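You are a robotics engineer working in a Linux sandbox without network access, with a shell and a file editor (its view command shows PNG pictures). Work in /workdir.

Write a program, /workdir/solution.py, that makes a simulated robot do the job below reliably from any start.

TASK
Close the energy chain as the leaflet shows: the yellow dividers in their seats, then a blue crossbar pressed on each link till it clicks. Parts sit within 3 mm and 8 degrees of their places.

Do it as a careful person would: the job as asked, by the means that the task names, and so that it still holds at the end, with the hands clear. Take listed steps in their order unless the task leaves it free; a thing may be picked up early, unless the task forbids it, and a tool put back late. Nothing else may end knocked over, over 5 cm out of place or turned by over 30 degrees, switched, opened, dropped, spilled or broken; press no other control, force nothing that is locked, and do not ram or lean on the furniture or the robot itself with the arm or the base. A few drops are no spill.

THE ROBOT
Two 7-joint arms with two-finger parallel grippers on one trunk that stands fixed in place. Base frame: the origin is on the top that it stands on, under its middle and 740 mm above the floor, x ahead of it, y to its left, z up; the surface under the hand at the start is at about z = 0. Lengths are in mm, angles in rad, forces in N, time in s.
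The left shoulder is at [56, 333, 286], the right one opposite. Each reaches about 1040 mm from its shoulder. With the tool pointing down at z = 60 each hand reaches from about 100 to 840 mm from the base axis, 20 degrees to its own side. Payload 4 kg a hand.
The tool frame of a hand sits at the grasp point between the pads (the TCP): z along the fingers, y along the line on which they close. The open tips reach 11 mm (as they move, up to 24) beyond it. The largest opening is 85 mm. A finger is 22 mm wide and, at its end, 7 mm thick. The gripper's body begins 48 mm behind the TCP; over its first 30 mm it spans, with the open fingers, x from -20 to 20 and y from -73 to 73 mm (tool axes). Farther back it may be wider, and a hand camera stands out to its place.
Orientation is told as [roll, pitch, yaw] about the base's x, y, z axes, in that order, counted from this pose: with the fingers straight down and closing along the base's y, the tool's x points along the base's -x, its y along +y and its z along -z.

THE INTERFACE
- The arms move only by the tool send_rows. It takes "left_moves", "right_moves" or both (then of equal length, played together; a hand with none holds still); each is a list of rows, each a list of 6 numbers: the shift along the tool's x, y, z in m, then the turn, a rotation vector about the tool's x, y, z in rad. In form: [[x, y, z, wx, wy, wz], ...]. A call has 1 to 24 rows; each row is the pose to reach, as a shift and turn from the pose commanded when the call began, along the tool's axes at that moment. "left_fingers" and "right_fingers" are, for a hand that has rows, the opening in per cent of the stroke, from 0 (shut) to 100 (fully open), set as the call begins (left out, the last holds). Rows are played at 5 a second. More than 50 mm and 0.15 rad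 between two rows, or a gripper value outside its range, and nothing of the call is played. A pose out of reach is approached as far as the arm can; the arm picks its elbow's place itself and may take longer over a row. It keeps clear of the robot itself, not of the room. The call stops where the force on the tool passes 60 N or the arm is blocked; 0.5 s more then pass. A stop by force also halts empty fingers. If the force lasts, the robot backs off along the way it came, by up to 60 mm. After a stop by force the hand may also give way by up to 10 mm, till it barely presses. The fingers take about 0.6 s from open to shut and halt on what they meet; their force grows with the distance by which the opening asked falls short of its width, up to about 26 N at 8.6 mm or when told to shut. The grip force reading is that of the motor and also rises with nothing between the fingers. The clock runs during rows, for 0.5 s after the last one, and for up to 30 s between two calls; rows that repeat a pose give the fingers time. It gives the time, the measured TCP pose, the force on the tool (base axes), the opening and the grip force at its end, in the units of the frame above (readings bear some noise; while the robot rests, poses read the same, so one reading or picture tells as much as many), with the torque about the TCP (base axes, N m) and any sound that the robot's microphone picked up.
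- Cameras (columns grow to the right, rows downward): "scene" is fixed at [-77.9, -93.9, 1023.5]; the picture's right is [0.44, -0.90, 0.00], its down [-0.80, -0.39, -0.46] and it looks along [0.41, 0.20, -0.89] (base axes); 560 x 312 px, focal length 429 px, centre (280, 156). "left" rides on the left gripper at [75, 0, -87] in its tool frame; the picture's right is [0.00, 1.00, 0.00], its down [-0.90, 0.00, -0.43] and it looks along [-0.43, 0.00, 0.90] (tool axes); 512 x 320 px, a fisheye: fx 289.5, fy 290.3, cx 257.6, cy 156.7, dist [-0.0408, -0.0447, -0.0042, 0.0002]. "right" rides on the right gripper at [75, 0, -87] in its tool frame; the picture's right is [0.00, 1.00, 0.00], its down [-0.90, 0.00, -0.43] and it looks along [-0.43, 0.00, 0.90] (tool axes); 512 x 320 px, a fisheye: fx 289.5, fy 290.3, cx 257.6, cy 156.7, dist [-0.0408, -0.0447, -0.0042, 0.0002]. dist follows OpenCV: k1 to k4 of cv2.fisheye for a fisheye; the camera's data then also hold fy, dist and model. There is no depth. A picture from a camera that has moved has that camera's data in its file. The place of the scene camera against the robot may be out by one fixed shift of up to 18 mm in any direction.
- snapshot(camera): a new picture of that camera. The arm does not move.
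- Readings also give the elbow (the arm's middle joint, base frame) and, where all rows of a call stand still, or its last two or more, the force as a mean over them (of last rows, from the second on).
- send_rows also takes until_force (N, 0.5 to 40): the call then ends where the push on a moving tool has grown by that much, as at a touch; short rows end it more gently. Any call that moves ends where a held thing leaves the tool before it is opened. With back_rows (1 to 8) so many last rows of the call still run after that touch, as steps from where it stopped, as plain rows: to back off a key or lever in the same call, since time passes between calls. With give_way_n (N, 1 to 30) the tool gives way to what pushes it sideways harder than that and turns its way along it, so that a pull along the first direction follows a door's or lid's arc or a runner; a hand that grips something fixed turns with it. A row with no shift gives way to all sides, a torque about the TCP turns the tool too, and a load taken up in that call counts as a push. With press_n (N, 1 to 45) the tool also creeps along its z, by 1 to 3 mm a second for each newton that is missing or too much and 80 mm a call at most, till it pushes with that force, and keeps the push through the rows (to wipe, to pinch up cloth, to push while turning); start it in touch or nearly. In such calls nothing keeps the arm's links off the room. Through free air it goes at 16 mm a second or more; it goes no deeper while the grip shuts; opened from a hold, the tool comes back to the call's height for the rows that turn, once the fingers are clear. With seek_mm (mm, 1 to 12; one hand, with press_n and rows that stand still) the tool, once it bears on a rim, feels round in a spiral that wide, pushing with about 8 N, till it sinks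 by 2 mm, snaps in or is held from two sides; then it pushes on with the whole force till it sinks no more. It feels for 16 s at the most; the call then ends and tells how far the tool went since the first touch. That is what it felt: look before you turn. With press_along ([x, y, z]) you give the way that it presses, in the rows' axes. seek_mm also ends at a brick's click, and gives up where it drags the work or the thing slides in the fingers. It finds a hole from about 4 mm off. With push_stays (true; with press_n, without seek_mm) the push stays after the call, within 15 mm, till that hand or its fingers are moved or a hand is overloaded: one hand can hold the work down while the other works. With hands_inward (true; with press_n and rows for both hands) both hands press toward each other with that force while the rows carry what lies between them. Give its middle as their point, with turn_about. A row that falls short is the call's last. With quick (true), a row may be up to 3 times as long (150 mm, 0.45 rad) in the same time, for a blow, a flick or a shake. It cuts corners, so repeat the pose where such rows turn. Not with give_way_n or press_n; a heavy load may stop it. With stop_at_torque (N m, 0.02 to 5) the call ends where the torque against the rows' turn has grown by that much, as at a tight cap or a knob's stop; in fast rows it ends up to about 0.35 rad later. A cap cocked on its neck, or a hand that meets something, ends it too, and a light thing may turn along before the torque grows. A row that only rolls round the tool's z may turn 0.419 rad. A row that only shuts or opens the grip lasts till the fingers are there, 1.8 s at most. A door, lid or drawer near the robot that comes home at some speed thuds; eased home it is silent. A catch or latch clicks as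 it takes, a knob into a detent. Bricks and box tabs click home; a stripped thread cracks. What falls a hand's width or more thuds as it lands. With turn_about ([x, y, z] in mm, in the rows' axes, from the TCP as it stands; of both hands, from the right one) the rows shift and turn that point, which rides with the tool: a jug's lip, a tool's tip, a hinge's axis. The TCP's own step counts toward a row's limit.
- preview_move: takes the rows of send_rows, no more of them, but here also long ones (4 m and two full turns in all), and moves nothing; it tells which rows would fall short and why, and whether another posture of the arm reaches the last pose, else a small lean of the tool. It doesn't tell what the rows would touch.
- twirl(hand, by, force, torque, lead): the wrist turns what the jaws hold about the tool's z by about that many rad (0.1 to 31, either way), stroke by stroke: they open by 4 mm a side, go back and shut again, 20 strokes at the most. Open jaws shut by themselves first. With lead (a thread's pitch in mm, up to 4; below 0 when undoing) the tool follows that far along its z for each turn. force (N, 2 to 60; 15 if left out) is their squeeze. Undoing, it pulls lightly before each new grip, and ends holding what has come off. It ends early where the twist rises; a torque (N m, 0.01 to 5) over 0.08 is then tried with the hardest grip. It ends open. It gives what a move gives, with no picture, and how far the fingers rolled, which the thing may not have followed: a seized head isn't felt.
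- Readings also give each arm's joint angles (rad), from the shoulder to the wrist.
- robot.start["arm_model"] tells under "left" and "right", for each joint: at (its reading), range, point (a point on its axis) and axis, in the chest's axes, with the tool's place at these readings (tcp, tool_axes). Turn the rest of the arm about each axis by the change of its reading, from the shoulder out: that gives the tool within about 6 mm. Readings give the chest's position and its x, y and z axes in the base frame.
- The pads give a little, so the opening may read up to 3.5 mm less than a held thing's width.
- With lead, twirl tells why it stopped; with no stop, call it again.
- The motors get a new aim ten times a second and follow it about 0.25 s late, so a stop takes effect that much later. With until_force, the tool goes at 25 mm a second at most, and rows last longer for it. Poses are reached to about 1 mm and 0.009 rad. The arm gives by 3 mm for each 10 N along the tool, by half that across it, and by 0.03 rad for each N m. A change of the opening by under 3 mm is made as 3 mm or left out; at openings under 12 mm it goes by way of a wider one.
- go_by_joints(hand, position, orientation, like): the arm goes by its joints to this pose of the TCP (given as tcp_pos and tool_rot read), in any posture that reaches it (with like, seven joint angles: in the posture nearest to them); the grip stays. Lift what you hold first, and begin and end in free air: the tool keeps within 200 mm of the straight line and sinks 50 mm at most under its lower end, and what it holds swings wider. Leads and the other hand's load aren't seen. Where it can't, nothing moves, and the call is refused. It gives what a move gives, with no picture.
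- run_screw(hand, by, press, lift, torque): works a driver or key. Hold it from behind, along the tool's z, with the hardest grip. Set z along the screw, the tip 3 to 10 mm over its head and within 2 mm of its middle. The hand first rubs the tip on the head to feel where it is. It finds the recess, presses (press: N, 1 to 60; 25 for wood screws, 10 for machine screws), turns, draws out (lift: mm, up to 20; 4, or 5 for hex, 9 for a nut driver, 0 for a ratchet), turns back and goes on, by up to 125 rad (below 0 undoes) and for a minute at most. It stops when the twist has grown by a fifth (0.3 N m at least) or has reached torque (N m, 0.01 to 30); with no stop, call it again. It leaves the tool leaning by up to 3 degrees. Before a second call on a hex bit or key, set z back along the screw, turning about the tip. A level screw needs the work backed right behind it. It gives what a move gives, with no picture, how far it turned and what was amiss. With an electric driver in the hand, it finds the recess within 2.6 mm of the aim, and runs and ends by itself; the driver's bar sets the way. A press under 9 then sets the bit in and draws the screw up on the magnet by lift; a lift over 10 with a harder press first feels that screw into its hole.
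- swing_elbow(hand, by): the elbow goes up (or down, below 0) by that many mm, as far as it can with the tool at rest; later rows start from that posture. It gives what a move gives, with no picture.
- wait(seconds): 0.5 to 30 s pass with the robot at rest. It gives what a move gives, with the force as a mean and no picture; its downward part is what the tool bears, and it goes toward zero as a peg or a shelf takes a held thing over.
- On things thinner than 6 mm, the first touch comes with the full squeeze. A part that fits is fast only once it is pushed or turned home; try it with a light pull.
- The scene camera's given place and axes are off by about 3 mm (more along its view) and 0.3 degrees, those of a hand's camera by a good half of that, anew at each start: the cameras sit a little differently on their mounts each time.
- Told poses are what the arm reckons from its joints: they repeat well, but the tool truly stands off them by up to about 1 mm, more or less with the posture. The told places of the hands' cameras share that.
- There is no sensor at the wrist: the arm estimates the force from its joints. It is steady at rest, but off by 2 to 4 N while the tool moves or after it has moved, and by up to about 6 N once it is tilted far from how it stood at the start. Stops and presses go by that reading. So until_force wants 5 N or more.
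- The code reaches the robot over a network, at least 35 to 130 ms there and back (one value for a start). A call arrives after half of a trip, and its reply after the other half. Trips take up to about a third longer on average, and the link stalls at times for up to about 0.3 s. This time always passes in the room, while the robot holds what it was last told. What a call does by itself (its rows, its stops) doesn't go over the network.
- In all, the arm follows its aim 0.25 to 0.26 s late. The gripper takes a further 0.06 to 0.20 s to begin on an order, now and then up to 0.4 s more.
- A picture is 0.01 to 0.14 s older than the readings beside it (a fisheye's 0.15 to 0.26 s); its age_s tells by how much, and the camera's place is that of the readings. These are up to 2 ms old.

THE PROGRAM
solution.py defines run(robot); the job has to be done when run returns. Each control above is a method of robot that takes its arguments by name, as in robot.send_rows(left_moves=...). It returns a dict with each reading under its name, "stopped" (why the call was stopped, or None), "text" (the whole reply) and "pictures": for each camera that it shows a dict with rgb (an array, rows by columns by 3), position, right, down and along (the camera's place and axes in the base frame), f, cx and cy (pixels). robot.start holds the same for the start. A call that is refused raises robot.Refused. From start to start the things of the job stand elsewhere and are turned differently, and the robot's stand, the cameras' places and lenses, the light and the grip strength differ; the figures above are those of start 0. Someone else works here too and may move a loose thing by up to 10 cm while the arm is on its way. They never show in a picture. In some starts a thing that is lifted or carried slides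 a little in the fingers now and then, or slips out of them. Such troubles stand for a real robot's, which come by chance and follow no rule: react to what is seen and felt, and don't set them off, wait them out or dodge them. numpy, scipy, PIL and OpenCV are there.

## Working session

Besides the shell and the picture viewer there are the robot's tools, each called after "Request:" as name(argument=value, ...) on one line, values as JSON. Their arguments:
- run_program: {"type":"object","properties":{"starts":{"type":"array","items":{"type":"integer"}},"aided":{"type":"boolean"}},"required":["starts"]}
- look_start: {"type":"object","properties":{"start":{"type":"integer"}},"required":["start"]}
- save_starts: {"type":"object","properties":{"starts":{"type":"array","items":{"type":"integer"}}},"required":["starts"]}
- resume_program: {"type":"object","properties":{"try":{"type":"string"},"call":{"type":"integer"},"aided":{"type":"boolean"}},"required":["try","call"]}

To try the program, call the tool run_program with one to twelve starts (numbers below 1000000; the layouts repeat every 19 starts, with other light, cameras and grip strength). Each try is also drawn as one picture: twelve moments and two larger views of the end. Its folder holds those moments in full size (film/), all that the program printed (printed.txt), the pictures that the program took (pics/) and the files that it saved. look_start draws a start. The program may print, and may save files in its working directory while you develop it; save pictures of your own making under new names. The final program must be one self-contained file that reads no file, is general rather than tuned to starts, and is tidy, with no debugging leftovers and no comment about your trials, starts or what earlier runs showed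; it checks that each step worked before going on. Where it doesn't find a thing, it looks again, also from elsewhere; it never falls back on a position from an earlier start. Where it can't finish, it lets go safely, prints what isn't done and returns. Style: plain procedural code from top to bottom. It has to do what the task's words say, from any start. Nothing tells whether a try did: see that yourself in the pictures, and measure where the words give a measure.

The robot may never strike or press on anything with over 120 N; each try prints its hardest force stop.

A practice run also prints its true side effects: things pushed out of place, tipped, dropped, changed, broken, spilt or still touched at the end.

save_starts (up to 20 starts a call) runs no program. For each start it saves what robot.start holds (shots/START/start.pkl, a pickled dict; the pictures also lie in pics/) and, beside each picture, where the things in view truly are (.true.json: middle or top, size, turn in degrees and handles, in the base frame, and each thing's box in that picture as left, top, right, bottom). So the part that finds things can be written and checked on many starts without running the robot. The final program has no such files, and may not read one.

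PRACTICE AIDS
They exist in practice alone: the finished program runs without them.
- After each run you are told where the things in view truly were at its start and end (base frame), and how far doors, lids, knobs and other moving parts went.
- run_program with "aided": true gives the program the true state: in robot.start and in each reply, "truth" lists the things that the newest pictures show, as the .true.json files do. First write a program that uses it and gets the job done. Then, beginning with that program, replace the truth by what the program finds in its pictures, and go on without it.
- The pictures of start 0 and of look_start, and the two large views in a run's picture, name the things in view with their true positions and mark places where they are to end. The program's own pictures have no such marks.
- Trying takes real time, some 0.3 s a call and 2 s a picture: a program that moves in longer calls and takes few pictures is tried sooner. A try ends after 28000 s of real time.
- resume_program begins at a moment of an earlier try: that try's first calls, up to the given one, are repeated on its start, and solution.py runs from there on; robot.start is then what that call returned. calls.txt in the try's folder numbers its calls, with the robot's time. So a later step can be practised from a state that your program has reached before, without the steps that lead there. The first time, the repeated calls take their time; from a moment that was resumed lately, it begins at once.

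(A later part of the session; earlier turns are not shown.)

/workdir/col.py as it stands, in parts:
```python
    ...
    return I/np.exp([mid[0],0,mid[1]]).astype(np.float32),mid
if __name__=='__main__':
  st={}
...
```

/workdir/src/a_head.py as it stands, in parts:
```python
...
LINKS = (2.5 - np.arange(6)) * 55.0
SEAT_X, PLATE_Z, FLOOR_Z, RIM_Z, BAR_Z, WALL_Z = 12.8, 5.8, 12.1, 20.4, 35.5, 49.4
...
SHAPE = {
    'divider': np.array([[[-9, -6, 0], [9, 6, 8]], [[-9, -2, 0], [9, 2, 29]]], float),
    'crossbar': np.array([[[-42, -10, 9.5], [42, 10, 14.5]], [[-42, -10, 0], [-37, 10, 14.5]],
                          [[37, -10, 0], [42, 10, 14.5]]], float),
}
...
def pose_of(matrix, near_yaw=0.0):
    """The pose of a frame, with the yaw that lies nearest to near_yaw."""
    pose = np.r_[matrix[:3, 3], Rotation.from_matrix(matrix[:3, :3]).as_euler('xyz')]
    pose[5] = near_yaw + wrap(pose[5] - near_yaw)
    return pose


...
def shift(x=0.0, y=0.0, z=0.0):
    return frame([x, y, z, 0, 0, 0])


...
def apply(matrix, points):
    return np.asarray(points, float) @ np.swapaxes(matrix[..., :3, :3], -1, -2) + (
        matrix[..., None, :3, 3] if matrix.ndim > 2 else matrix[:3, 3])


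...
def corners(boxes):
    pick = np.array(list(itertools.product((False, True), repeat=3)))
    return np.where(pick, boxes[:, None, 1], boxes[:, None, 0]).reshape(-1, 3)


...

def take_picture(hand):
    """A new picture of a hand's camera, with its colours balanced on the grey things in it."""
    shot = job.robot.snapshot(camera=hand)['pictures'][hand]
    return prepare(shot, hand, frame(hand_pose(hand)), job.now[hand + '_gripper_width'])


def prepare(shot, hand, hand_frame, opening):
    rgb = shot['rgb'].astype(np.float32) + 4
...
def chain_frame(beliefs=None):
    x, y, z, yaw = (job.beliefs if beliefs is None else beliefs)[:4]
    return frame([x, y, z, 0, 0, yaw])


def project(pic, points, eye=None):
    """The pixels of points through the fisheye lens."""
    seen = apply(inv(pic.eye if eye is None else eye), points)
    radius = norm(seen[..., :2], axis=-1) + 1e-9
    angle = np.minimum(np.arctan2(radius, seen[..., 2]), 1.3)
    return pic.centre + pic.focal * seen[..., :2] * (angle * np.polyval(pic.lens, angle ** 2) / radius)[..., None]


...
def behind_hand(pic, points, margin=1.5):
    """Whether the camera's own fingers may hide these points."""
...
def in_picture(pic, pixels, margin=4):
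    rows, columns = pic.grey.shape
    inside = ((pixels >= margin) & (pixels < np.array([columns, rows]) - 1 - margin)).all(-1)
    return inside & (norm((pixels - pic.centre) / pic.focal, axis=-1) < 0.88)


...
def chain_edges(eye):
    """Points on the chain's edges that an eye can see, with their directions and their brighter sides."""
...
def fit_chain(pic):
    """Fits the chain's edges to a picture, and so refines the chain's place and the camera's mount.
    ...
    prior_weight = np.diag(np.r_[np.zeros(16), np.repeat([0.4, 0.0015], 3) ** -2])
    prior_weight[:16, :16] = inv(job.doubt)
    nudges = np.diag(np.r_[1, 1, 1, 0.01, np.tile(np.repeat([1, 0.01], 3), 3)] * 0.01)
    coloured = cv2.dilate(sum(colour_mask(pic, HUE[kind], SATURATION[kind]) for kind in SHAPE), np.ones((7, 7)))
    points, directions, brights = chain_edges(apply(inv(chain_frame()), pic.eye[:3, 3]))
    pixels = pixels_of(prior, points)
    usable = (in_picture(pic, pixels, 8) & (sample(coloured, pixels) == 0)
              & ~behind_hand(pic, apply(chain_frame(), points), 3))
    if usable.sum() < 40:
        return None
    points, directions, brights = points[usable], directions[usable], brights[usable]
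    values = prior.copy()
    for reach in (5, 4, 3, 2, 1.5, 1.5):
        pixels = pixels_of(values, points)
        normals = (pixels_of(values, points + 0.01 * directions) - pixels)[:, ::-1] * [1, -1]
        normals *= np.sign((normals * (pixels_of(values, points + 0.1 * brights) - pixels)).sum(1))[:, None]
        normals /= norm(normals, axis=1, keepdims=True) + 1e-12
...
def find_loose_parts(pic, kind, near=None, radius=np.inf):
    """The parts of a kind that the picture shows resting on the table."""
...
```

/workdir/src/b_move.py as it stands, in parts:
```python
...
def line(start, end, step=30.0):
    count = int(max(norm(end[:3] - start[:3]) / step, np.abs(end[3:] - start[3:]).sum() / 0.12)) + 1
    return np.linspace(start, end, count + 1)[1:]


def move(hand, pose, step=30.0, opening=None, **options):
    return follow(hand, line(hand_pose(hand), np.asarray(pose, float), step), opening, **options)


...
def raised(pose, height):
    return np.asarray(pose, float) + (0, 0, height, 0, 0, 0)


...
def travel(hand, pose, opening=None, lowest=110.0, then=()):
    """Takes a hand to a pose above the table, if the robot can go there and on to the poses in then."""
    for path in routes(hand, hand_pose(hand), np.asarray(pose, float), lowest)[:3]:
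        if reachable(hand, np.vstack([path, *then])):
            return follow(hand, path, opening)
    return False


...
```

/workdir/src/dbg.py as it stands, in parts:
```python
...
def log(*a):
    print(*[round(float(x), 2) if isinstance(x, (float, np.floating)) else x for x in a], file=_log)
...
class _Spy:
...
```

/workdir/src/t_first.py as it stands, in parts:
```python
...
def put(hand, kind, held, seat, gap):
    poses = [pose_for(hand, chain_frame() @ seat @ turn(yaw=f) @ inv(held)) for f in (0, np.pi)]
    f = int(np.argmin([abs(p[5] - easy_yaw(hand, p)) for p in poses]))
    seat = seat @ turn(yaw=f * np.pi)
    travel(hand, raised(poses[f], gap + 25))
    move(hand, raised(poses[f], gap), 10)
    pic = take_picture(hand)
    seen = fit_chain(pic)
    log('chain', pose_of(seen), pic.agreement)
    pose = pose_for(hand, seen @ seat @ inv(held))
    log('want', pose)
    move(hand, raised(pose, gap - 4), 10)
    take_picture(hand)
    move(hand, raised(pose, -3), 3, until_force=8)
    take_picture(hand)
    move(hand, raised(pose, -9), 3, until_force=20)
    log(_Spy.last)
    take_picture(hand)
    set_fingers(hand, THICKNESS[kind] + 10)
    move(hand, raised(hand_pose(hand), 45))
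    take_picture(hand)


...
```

```bash
cd /workdir && cut -c1-230 runs/007_start0/log.txt; ls runs/007_start0 runs/007_start0/pics | head -30
```

```text
   #2 send r t=2.8 n=11  [ 379.4 -400.8  329.9] [0.003, -0.002, -1.0] F [ 1.1  2.5 -0.5] w 85.3 0.0  
   #4 send l t=7.1 n=18 {'left_fingers': 100.0} [320.2 410.9 288.9] [0.0, 0.44, 1.571] F [-0.7 -1.4  0.1] w 85.3 0.1  
   [shot 0] left call 5
   #7 send l t=9.1 n=6 {'left_fingers': 100.0} [319.3 580.9 289.7] [0.0, 0.44, 1.571] F [-1.3  0.2  0. ] w 85.3 0.1  
   [shot 1] left call 8
   #10 send l t=11.0 n=6 {'left_fingers': 100.0} [319.8 750.5 288.7] [0.0, 0.44, 1.571] F [-1.5 -1.2 -0.7] w 85.3 0.1  
   [shot 2] left call 11
   #13 send l t=13.7 n=10  [165.3 714.6 331.1] [0.0, 0.001, 2.304] F [ 0.2  1.  -1. ] w 85.3 0.0  
   #15 send r t=16.2 n=9 {'right_fingers': 100.0} [ 320.2 -261.6  289.8] [0.0, 0.436, -1.574] F [-0.9  1.1  0.1] w 85.3 0.0  
   [shot 3] right call 16
   #18 send r t=18.1 n=6 {'right_fingers': 100.0} [319.2 -99.7 288.7] [-0.002, 0.443, -1.565] F [-0.8 -0.1  0.4] w 85.3 0.1  
   [shot 4] right call 19
   #21 send r t=19.9 n=5 {'right_fingers': 100.0} [320.5  58.7 289.7] [0.0, 0.442, -1.573] F [-0.6  0.5 -1.7] w 85.3 0.0  
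   [shot 5] right call 22
   #24 send r t=21.8 n=6 {'right_fingers': 100.0} [320.5 219.2 288.9] [-0.002, 0.436, -1.574] F [-1.3 -0.2 -1.4] w 85.3 0.1  
   [shot 6] right call 25
True [310.12 106.12  -0.13  -0.     0.6    0.08  -0.22  -0.     0.     0.     0.59   0.12  -0.96   0.     0.     0.  ]
[array([534.  , 108.  ,   0.  ,   0.  ,   0.  ,   0.02]), array([552.  , 810.  ,   0.  ,   0.  ,   0.  ,  -0.05]), array([717.  , -84.  ,   0.  ,   0.  ,   0.  ,  -0.01])]
   #27 send r t=27.2 n=8 {'right_fingers': 100.0} [295.7  61.8  94.3] [0.005, 0.307, -1.901] F [-0.8  1.5  1.3] w 85.3 0.2  
   [shot 7] right call 28
   #30 send r t=30.8 n=14 {'right_fingers': 100.0} [352.2  89.   63.9] [-0.002, 0.304, -0.408] F [-1.4  0.4  1.1] w 85.3 0.0  
   [shot 8] right call 31
   #33 send r t=35.7 n=20 {'right_fingers': 100.0} [317.5 168.1  90.4] [0.006, 0.305, -2.784] F [-0.5  1.5 -0.4] w 85.3 0.0  
   #34 send r t=37.7 n=7 {'right_fingers': 100.0} [265.2 117.3  64.2] [0.002, 0.299, 2.887] F [-0.8  1.3  1.4] w 85.3 0.2  
   [shot 9] right call 35
[309.01 105.44  -0.1    0.     0.02   0.47   0.12  -0.    -0.     0.01   1.14  -0.19  -1.     0.     0.     0.  ] [0.24 0.24 0.37 0.   0.29 0.29 0.41 0.   0.   0.   0.89 0.9  0.97 0.   0.   0.  ]
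divider standing [589.41 815.8   -0.1    0.     0.     0.37] 0.55 0.51 1.15 1
divider on edge [ 491.29 -488.06    8.9     3.04    1.57    0.  ] 0.25 0.67 1.57 1
divider standing [ 256.6  -413.02   -0.1     0.      0.      1.67] 0.79 0.64 0.96 1
divider standing [ 473.24 -429.05   -0.1     0.      0.     -3.09] 0.35 0.75 1.39 1
divider standing [ 511.77 -142.54   -0.1     0.      0.      0.76] 0.25 0.65 0.44 1
divider standing [ 435.6  -311.52   -0.1     0.      0.      2.43] 0.61 0.7 0.59 2
divider standing [ 563.39 -154.23   -0.1     0.      0.      1.15] 0.48 0.78 0.47 2
divider standing [ 291.56 -154.35   -0.1     0.      0.      1.46] 0.31 0.62 0.4 3
crossbar standing [ 419.89 -103.66   -0.1     0.      0.      1.27] 0.21 0.84 -0.11 3
crossbar standing [146.16  58.49  -0.1    0.     0.     3.14] 0.12 0.79 -0.04 2
crossbar standing [168.57 116.17  -0.1    0.     0.     2.61] 0.2 0.88 -0.04 2
crossbar standing [117.65 212.68  -0.1    0.     0.     0.4 ] 0.26 0.78 0.26 2
divider standing [195.6  303.77  -0.1    0.     0.     2.72] 0.35 0.67 0.38 4
divider standing [457.37 351.5   -0.1    0.     0.    -0.36] 0.26 0.7 0.24 3
divider standing [222.39 375.56  -0.1    0.     0.     1.07] 0.39 0.69 0.36 3
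crossbar standing [171.78  58.06  -0.1    0.     0.    -3.12] 0.63 0.53 2.1 1
crossbar standing [419.37  32.65  -0.1    0.     0.     1.94] 0.16 0.89 -0.27 3
crossbar standing [446.08 205.3   -0.1    0.     0.    -2.93] 0.27 0.84 0.02 3
   #37 send r t=43.4 n=20 {'right_fingers': 25.88235294117647} [ 291.3 -154.4   86.6] [-0.003, 0.002, -1.686] F [-1.2  0.3  1.4] w 22.4 0.0  
   [shot 10] right call 38
seen standing [ 292.86 -155.55   -0.1     0.      0.      1.36] 0.34 0.84
want [ 292.86 -155.55   41.4     0.      0.     -1.78]
   #39 send r t=46.1 n=5 {'until_force': 8} [ 292.8 -155.3   41.5] [-0.001, 0.0, -1.782] F [-1.   1.1  2.1] w 22.4 0.1  
   #40 send r t=47.7 n=3 {'right_fingers': 0.0} [ 292.8 -155.3   41.4] [-0.001, 0.0, -1.782] F [-1.   0.9  2.1] w 4.1 22.2  
   #41 send r t=48.9 n=3  [ 293.1 -155.7   81.3] [-0.001, 0.0, -1.782] F [-0.5  1.  -0.2] w 4.1 22.3  
   [shot 11] right call 42
held [  0.23   0.15 -41.5   -0.     0.    -3.14]
   #44 send r t=52.2 n=13  [320.9 244.2  94.7] [0.003, -0.002, -1.567] F [-0.6  1.4  0.8] w 4.1 22.4  
   #45 send r t=53.6 n=4  [321.  242.3  70.4] [-0.007, 0.001, -1.576] F [-0.7  1.3  2. ] w 4.1 22.7  
   [shot 12] right call 46
chain [309.08 105.26  -0.14  -0.     0.     0.  ] 0.92
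want [321.72 243.    53.44  -0.    -0.    -1.57]
   #47 send r t=54.7 n=2  [322.5 243.5  67. ] [0.005, -0.003, -1.567] F [0.2 0.7 0.6] w 4.1 21.9  
   [shot 13] right call 48
   #49 send r t=56.7 n=7 {'until_force': 8} [322.4 242.8  54. ] [-0.002, 0.0, -1.577] F [1.3 0.  6.5] w 4.1 21.9  
   [shot 14] right call 50
   #51 send r t=58.4 n=5 {'until_force': 20} [322.3 243.1  53.7] [0.003, 0.0, -1.569] F [-1.  -5.9 20.6] w 4.1 22.5  
t: 58.4
left_tcp_pos: [165.5, 714.8, 331.0]
left_tool_rot: [0.0, 0.001, 2.304]
left_wrist_force: [0.3, 1.1, -1.1]
left_torque: [0.02, -0.03, -0.02]
left_gripper_width: 85.3
left_grip_force: 0.1
left_joint angles: [-1.937, 0.325, -0.869, 1.513, 0.248, 1.421, 1.894]
left_elbow: [7.0, 448.0, 686.0]
right_tcp_pos: [322.3, 243.1, 53.7]
right_tool_rot: [0.003, 0.0, -1.569]
right_wrist_force: [-1.0, -5.9, 20.6]
right_torque: [-0.5, -0.11, 0.19]
right_gripper_width: 4.1
right_grip_force: 22.5
right_joint angles: [1.178, 0.998, 0.084, 1.073, -0.077, 1.072, 0.478]
right_elbow: [201.0, -4.8, 514.0]
right joints allow a turn about the tool's z of: [4.014, -2.967]
chest position: [0.0, 0.1, 285.8]
chest axes: [[1.0, 0.0, 0.0002], [0.0, 1.0, 0.0002], [-0.0002, -0.0002, 1.0]]
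   [shot 15] right call 52
   #53 send r t=60.7 n=3 {'right_fingers': 16.47058823529412} [322.2 243.   53.9] [0.003, 0.0, -1.569] F [-1.7  1.4  0.7] w 14.0 0.0  
   #54 send r t=61.8 n=3  [320.5 243.   85.8] [-0.002, 0.002, -1.569] F [-0.8  1.4 -0.4] w 14.0 0.1  
   [shot 16] right call 55
   #57 send r t=65.4 n=14 {'right_fingers': 25.88235294117647} [ 511.9 -142.7   86.4] [0.002, -0.001, -2.385] F [-0.8  1.6 -0.5] w 21.9 0.1  
   [shot 17] right call 58
seen standing [ 511.32 -142.16   -0.06    0.      0.      0.8 ] 0.3 0.82
want [ 511.32 -142.16   41.44    0.      0.     -2.35]
   #59 send r t=68.2 n=5 {'until_force': 8} [ 510.7 -142.7   40.6] [-0.007, -0.002, -2.347] F [-0.6  2.1  1.8] w 21.9 0.1  
   #60 send r t=69.6 n=3 {'right_fingers': 0.0} [ 510.7 -142.6   40.7] [-0.007, -0.002, -2.346] F [-0.5  2.   1.8] w 4.1 22.2  
   #61 send r t=70.7 n=3  [ 510.5 -142.1   80.8] [-0.007, -0.002, -2.346] F [-0.9  1.1 -1.4] w 4.1 22.2  
   [shot 18] right call 62
held [ -0.83   0.42 -40.76  -0.01  -0.     3.14]
   #64 send r t=74.5 n=15  [295.8 241.9  94. ] [-0.005, 0.0, -1.567] F [-0.9  0.6  0.4] w 4.1 22.5  
   #65 send r t=75.9 n=4  [296.1 241.9  68.7] [-0.005, 0.0, -1.569] F [-0.9  0.6  3. ] w 4.1 22.1  
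   [shot 19] right call 66
runs/007_start0:
calls.txt
film
film.png
log.txt
pics
printed.txt
shot000.pkl
shot001.pkl
shot002.pkl
shot003.pkl
shot004.pkl
shot005.pkl
shot006.pkl
shot007.pkl
shot008.pkl
shot009.pkl
shot010.pkl
shot011.pkl
shot012.pkl
shot013.pkl
shot014.pkl
shot015.pkl
shot016.pkl
shot017.pkl
shot018.pkl
shot019.pkl
solution.py

runs/007_start0/pics:
```

```bash
cd /workdir && cat > lib.py <<'EOF'
import pickle,sys,time,glob,os
for f in ('a_head','b_move','c_job'): exec(open(f'/workdir/src/{f}.py').read())
from PIL import Image
import warnings; warnings.simplefilter('ignore')
np.set_printoptions(suppress=True,precision=2,linewidth=200)
def load(run,n):
    d=glob.glob(f'/workdir/runs/{run}*')[0]
    t,state=pickle.load(open(f'{d}/shot{n:03d}.pkl','rb'))
    vars(job).update(state)
    p=prepare(*t); p.rgb=t[0]['rgb']; return p
def canvas(p,box=(0,0,512,320),s=1):
    im=cv2.resize(p.rgb[box[1]:box[3],box[0]:box[2]],None,fx=s,fy=s,interpolation=cv2.INTER_CUBIC)
    def px(q): return ((np.asarray(q)-box[:2]+0.5)*s-0.5)
    return im,px
def dots(im,q,c=(255,0,255),r=1):
    for u in q:
        if np.isfinite(u).all() and np.abs(u).max()<5000: cv2.circle(im,tuple(np.round(u*16).astype(int).tolist()),int(r*16),c,-1,cv2.LINE_AA,4)
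def wire(im,px,p,kind,F,c=(255,0,0)):
    for b in SHAPE[kind]:
        C=apply(F,corners(b[None])); q=px(project(p,C))
        for i in range(8):
            for k in (1,2,4):
                if not i&k: cv2.line(im,tuple(np.round(q[i]*16).astype(int).tolist()),tuple(np.round(q[i|k]*16).astype(int).tolist()),c,1,cv2.LINE_AA,4)
def label(im,t): cv2.putText(im,str(t),(3,14),0,0.5,(255,0,255),1,cv2.LINE_AA); return im
def sheet(ims,cols=3,out='v/a.png'):
    ims=list(ims)
    while len(ims)%cols: ims.append(ims[0]*0)
    Image.fromarray(np.vstack([np.hstack(ims[k:k+cols]) for k in range(0,len(ims),cols)])).save('/workdir/'+out)
if __name__=='__main__':
    sheet([label(canvas(load(sys.argv[1],int(n)))[0],n) for n in sys.argv[2:]])
EOF
cat > t4.py <<'EOF'
from lib import *
ims=[]
for n in (10,11,12,15,16,19):
    p=load('007',n)
    im,px=canvas(p,(130,100,386,290),2)
    if n>11:
        r=fit_chain(p); print(n,getattr(p,'agreement',None))
        pts,_,_=chain_edges(apply(inv(chain_frame()),p.eye[:3,3]))
        W=apply(r if r is not None else chain_frame(),pts); W=W[~behind_hand(p,W,3)]
        print(len(W), in_picture(p,project(p,W),8).sum())
        dots(im,px(project(p,W)))
    ims.append(label(im,n))
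sheet(ims)
EOF
python3 t4.py
```

```text
12 0.9166666666666666
52 52
15 None
32 32
16 0.8421052631578947
141 93
19 None
51 51
```

View /workdir/v/a.png

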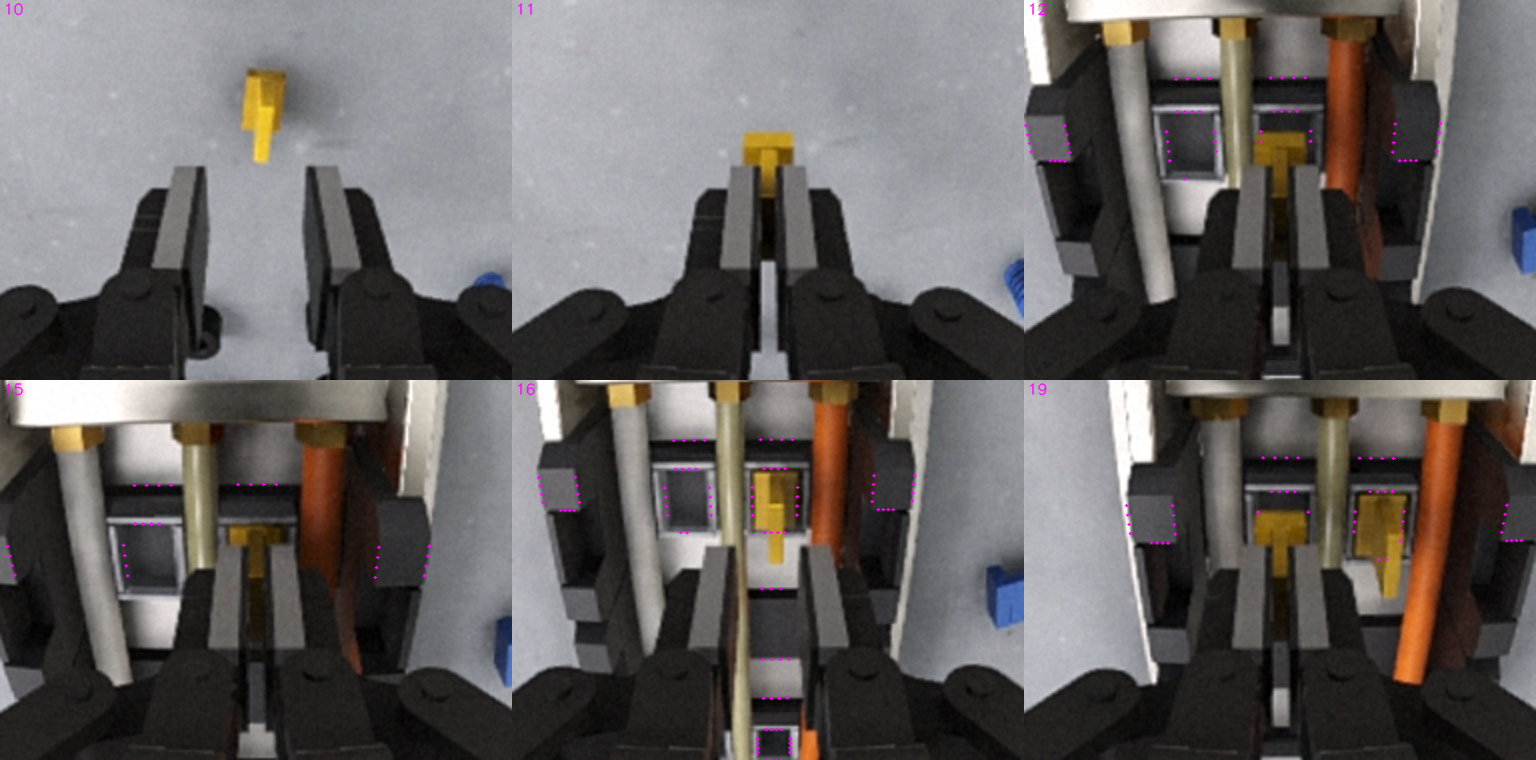

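```bash
cd /workdir && sed -i 's/if usable.sum() < 40:/if usable.sum() < 20:/' src/a_head.py && python3 - <<'EOF'
s=open('src/t_first.py').read()
s=s.replace("    log('chain', pose_of(seen), pic.agreement)","    if seen is None:\n        seen = chain_frame()\n    log('chain', pose_of(seen), getattr(pic, 'agreement', 0))")
s=s.replace("""    log(_Spy.last)
    take_picture(hand)
""","""    take_picture(hand)
    if kind == 'crossbar':
        log(_Spy.last)
        move(hand, raised(pose, -12), 3, until_force=30)
        log(_Spy.last)
        take_picture(hand)
""")
s+='''    for y in (-255,):
        travel(hand, [380, -255, 86, 0, 0, -1.57], 22)
        take_picture(hand)
        travel(hand, [435, -312, 120, 0, 0, -1.57], 22)
        take_picture(hand)
'''
open('src/t_first.py','w').write(s)
EOF
cat src/a_head.py src/b_move.py src/c_job.py src/t_first.py src/dbg.py > solution.py; sed -i 's/^np.set_printoptions/import warnings; warnings.simplefilter("ignore")\nnp.set_printoptions/' src/dbg.py
```

```text
(no output)
```

Request:
run_program(starts=[0])

```text
start 0: the program ran to its end; ended at 113 s after 103 calls; force stops 0; side effects: none; picture: runs/008_start0/film.png
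truly, at the start (base frame, mm): chain divider middle [458.0, 351.0, 15.0], turned -22.0 degrees; chain divider middle [294.0, -155.0, 15.0], turned -103.0 degrees; chain divider middle [198.0, 303.0, 15.0], turned 158.0 degrees; chain divider middle [564.0, -154.0, 15.0], turned 70.0 degrees; chain divider middle [224.0, 376.0, 15.0], turned -116.0 degrees; chain divider middle [512.0, -143.0, 15.0], turned -134.0 degrees; crossbar middle [119.0, 212.0, 8.0], turned -68.0 degrees; crossbar middle [445.0, 204.0, 8.0], turned -78.0 degrees; crossbar middle [420.0, 32.0, 8.0], turned -159.0 degrees; crossbar middle [149.0, 58.0, 8.0], turned -90.0 degrees; crossbar middle [167.0, 117.0, 8.0], turned 60.0 degrees; crossbar middle [421.0, -104.0, 8.0], turned -17.0 degrees; cone dish middle [375.0, 526.0, 11.0], turned -90.0 degrees; energy chain leaflet middle [629.0, 105.0, 133.0], turned -90.0 degrees; cone dish middle [510.0, 526.0, 11.0], turned -90.0 degrees; tension spring middle [380.0, -255.0, 12.0], turned -90.0 degrees
truly, at the end (base frame, mm): chain divider middle [458.0, 351.0, 15.0], turned -22.0 degrees; chain divider middle [198.0, 303.0, 15.0], turned 158.0 degrees; chain divider middle [564.0, -154.0, 15.0], turned 70.0 degrees; chain divider middle [224.0, 376.0, 15.0], turned -116.0 degrees; crossbar middle [119.0, 212.0, 8.0], turned -68.0 degrees; crossbar middle [445.0, 204.0, 8.0], turned -78.0 degrees; crossbar middle [310.0, 243.0, 43.0], turned 90.0 degrees; crossbar middle [149.0, 58.0, 8.0], turned -90.0 degrees; crossbar middle [167.0, 117.0, 8.0], turned 60.0 degrees; crossbar middle [421.0, -104.0, 8.0], turned -17.0 degrees; tension spring middle [435.0, -310.0, 12.0], turned -90.0 degrees; tension spring middle [435.0, -255.0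, 12.0], turned -90.0 degrees; tension spring middle [380.0, -310.0, 12.0], turned -90.0 degrees; brass tension disc middle [467.0, -409.0, 38.0], turned -90.0 degrees; steel tension disc middle [403.0, -409.0, 38.0], turned -90.0 degrees; tension spring middle [380.0, -255.0, 12.0], turned -90.0 degrees
```

```bash
cd /workdir; sed -n '/shot 17/,$p' runs/008_start0/log.txt | grep -v "^left_\|^chest\|^right_el\|^right_j" | cut -c1-230
```

```text
   [shot 17] right call 58
seen standing [ 511.36 -142.36   -0.08    0.      0.      0.8 ] 0.33 0.85
want [ 511.36 -142.36   41.42    0.      0.     -2.34]
   #59 send r t=67.5 n=5 {'until_force': 8} [ 510.5 -142.    41.1] [0.003, 0.002, -2.346] F [-0.9  1.6  1.4] w 21.9 0.1  
   #60 send r t=68.9 n=3 {'right_fingers': 0.0} [ 510.5 -142.1   42. ] [0.003, 0.002, -2.337] F [-0.9  1.8  0.6] w 4.1 21.9  
   #61 send r t=70.0 n=3  [ 510.9 -142.4   81.5] [0.003, 0.002, -2.337] F [-0.4  0.8 -0.6] w 4.1 21.9  
   [shot 18] right call 62
held [ -0.32   0.67 -42.08   0.     0.     3.14]
   #64 send r t=73.8 n=15  [297.7 243.6  96.9] [0.002, 0.007, -1.571] F [-1.1  1.1  0.2] w 4.1 22.3  
   #65 send r t=75.2 n=4  [294.4 241.9  70.9] [0.005, -0.003, -1.564] F [-0.5  1.2  1.6] w 4.1 22.3  
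   [shot 19] right call 66
chain [309.09 105.51  -0.     0.    -0.    -0.  ] 1.0
want [295.65 242.6   54.21   0.     0.    -1.57]
   #67 send r t=76.3 n=2  [296.2 243.3  67.5] [0.002, 0.005, -1.564] F [-1.   0.4  1.6] w 4.1 21.9  
   [shot 20] right call 68
   #69 send r t=78.3 n=7 {'until_force': 8} [295.7 242.6  54.4] [0.002, 0.004, -1.573] F [-1.9 -0.5  7.3] w 4.1 22.6  
   [shot 21] right call 70
   #71 send r t=80.0 n=5 {'until_force': 20} [295.9 242.8  54.2] [0.003, 0.005, -1.564] F [-2.6 -5.5 20.6] w 4.1 21.8  
   [shot 22] right call 72
   #73 send r t=82.0 n=3 {'right_fingers': 16.47058823529412} [295.7 242.7  54.2] [0.0, 0.003, -1.562] F [-0.9  1.6  1.7] w 14.0 0.0  
   #74 send r t=83.2 n=3  [295.  242.4  86.8] [0.005, -0.004, -1.564] F [-0.5  0.7  0. ] w 14.0 0.1  
   [shot 23] right call 75
   #77 send r t=86.1 n=11 {'right_fingers': 42.35294117647059} [419.2  32.1  75.2] [0.0, 0.004, -1.208] F [-0.9  0.4  1. ] w 35.9 0.1  
   [shot 24] right call 78
seen standing [418.88  32.67  -0.1    0.     0.     1.94] 0.26 0.92
want [418.88  32.67  31.4    0.     0.    -1.21]
   #79 send r t=88.9 n=5 {'until_force': 8} [418.7  33.1  31.7] [0.002, 0.004, -1.208] F [-0.4  1.   0.6] w 35.9 0.2  
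   #80 send r t=90.3 n=3 {'right_fingers': 0.0} [418.6  33.   31.5] [0.002, 0.004, -1.208] F [-0.4  1.   0.6] w 20.0 26.0  
   #81 send r t=91.4 n=3  [419.   33.2  71.6] [0.002, 0.004, -1.208] F [0.  1.2 0.5] w 20.0 25.8  
   [shot 25] right call 82
held [  0.54   0.08 -31.59   0.     0.    -3.14]
   #84 send r t=95.8 n=18  [308.4 242.5 112.5] [0.005, 0.004, -3.14] F [ 0.3 -0.2  0.3] w 20.0 25.9  
   #85 send r t=97.2 n=4  [310.1 242.8  89.9] [0.005, 0.003, 3.136] F [0.4 0.5 1.6] w 20.0 25.6  
   [shot 26] right call 86
chain [309.24 105.39   0.02  -0.    -0.    -0.  ] 0.8
want [309.82 243.08  67.01   0.     0.    -3.14]
   #87 send r t=98.2 n=2  [309.4 243.6  84.5] [0.007, 0.004, 3.136] F [-0.5  2.   1.3] w 20.0 25.7  
   [shot 27] right call 88
   #89 send r t=100.5 n=8 {'until_force': 8} [310.1 242.6  67.7] [-0.002, 0.0, -3.14] F [-0.9  0.3  2.8] w 20.0 25.9 stopped in row 8 (right hand): the force on the tool changed by as much as was asked; the commanded pose now lies
   [shot 28] right call 90
   #91 send r t=102.2 n=5 {'until_force': 20} [310.2 242.8  67.4] [0.005, 0.005, -3.14] F [-3.  -4.9 16.5] w 20.0 26.2  
   [shot 29] right call 92
t: 102.2
right_tcp_pos: [310.2, 242.8, 67.4]
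right_tool_rot: [0.005, 0.005, -3.14]
right_wrist_force: [-3.0, -4.9, 16.5]
right_torque: [-0.4, -0.35, 0.11]
right_gripper_width: 20.0
right_grip_force: 26.2
right joints allow a turn about the tool's z of: [2.443, -4.712]
   #93 send r t=104.0 n=6 {'until_force': 30} [311.1 242.5  60.9] [0.005, 0.007, 3.138] F [ -4.1 -11.1  28.9] w 20.0 25.9  
t: 104.0
right_tcp_pos: [311.1, 242.5, 60.9]
right_tool_rot: [0.005, 0.007, 3.138]
right_wrist_force: [-4.1, -11.1, 28.9]
right_torque: [-0.54, -0.4, 0.24]
right_gripper_width: 20.0
right_grip_force: 25.9
right joints allow a turn about the tool's z of: [2.443, -4.712]
heard: snap
   [shot 30] right call 94
   #95 send r t=105.9 n=3 {'right_fingers': 35.294117647058826} [311.1 242.4  60.8] [0.005, 0.007, 3.138] F [-1.3  1.5  3.5] w 29.7 0.0  
   #96 send r t=107.0 n=3  [309.4 243.8  90.2] [0.005, 0.007, 3.138] F [-1.1  1.7  0.6] w 29.7 0.1  
   [shot 31] right call 97
   #99 send r t=111.2 n=17 {'right_fingers': 25.88235294117647} [ 377.7 -256.    84.7] [0.002, 0.0, -1.576] F [-0.2  0.8  2.5] w 21.6 0.0  
   [shot 32] right call 100
   #102 send r t=112.9 n=5 {'right_fingers': 25.88235294117647} [ 436.7 -311.5  119.9] [-0.005, 0.003, -1.567] F [-1.3  1.6  1. ] w 21.6 0.0  
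   [shot 33] right call 103
```

```bash
cd /workdir && cat > t4.py <<'EOF'
from lib import *
ims=[]
for n in (24,25,26,28,29,30,31,32,33):
    p=load('008',n)
    im,px=canvas(p,(130,40,386,290),2)
    if 26<=n<=31:
        r=fit_chain(p); print(n,getattr(p,'agreement',None))
    if n==31: wire(im,px,p,'crossbar',(r if r is not None else chain_frame())@shift(0,LINKS[0],BAR_Z))
    if n>=32:
        for kind in SHAPE:
            for f in find_loose_parts(p,kind):
                print(n,kind,f.rest,pose_of(f.frame),f.misfit,f.overlap,f.distance)
    ims.append(label(im,n))
sheet(ims)
EOF
python3 t4.py
```

```text
26 0.7974137931034483
28 0.7272727272727273
29 0.6910112359550562
30 0.7189542483660131
31 0.8125
32 divider standing [ 432.71 -312.37   -0.14    0.      0.      1.7 ] 0.3378547547942872 0.6551724137931034 216.8034179771587
33 divider standing [ 461.98 -527.43   -0.14    0.      0.      1.64] 0.7379165182485875 0.6551724137931034 350.1956057232199
33 divider flat [ 459.11 -452.74    7.26    1.76    0.      2.24] 0.15593120151402498 0.8589743589743589 286.9154837424475
33 divider standing [ 433.27 -312.27   -0.14    0.      0.      1.54] 1.2364646721622647 0.6715210355987055 211.26328647987563
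```

View /workdir/v/a.png

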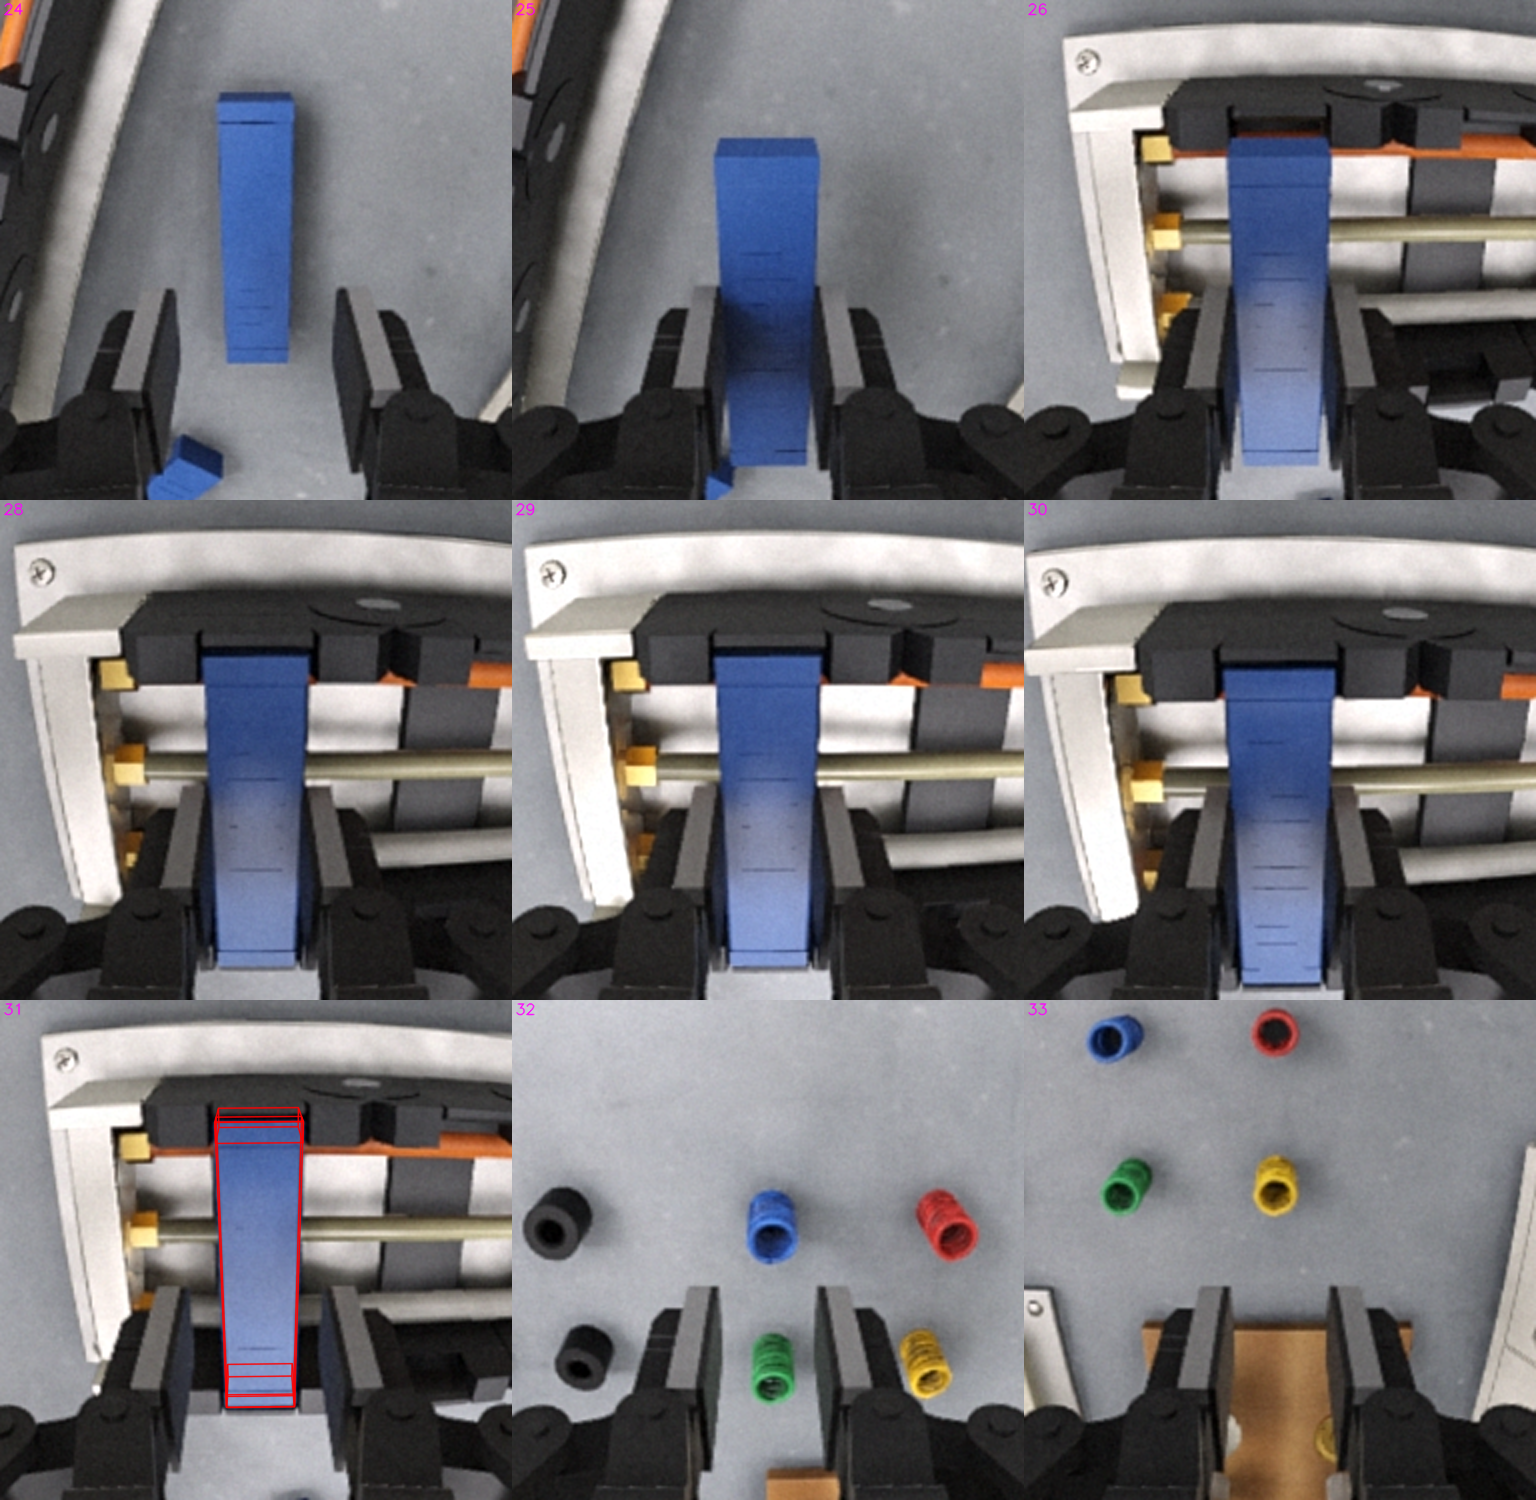

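```bash
cd /workdir && sed -n 85,96p runs/008_start0/calls.txt | cut -c1-400; cat runs/008_start0/printed.txt | head; cat > t4.py <<'EOF'
from lib import *
ims=[]
for n in (12,16,19,23,26,31):
    p=load('008',n)
    im,px=canvas(p,(130,40,386,290),2)
    hue,sat,val=np.moveaxis(p.hsv,2,0)
    ok=((hue>205)&(hue<238)) if n>24 else ((hue>37)&(hue<62))
    s=cv2.applyColorMap((np.clip(sat*ok/0.8,0,1)*255).astype(np.uint8),cv2.COLORMAP_TURBO)[...,::-1]
    ims.append(label(cv2.resize(s[40:290,130:386],None,fx=2,fy=2,interpolation=0),n))
sheet(ims)
EOF
python3 t4.py
```

```text
85 97.2 s send_rows
86 97.2 s snapshot
87 98.2 s send_rows
88 98.3 s snapshot
89 100.5 s send_rows
90 100.5 s snapshot
91 102.2 s send_rows
92 102.2 s snapshot
93 104.0 s send_rows
94 104.1 s snapshot
95 105.9 s send_rows
96 107.0 s send_rows
```

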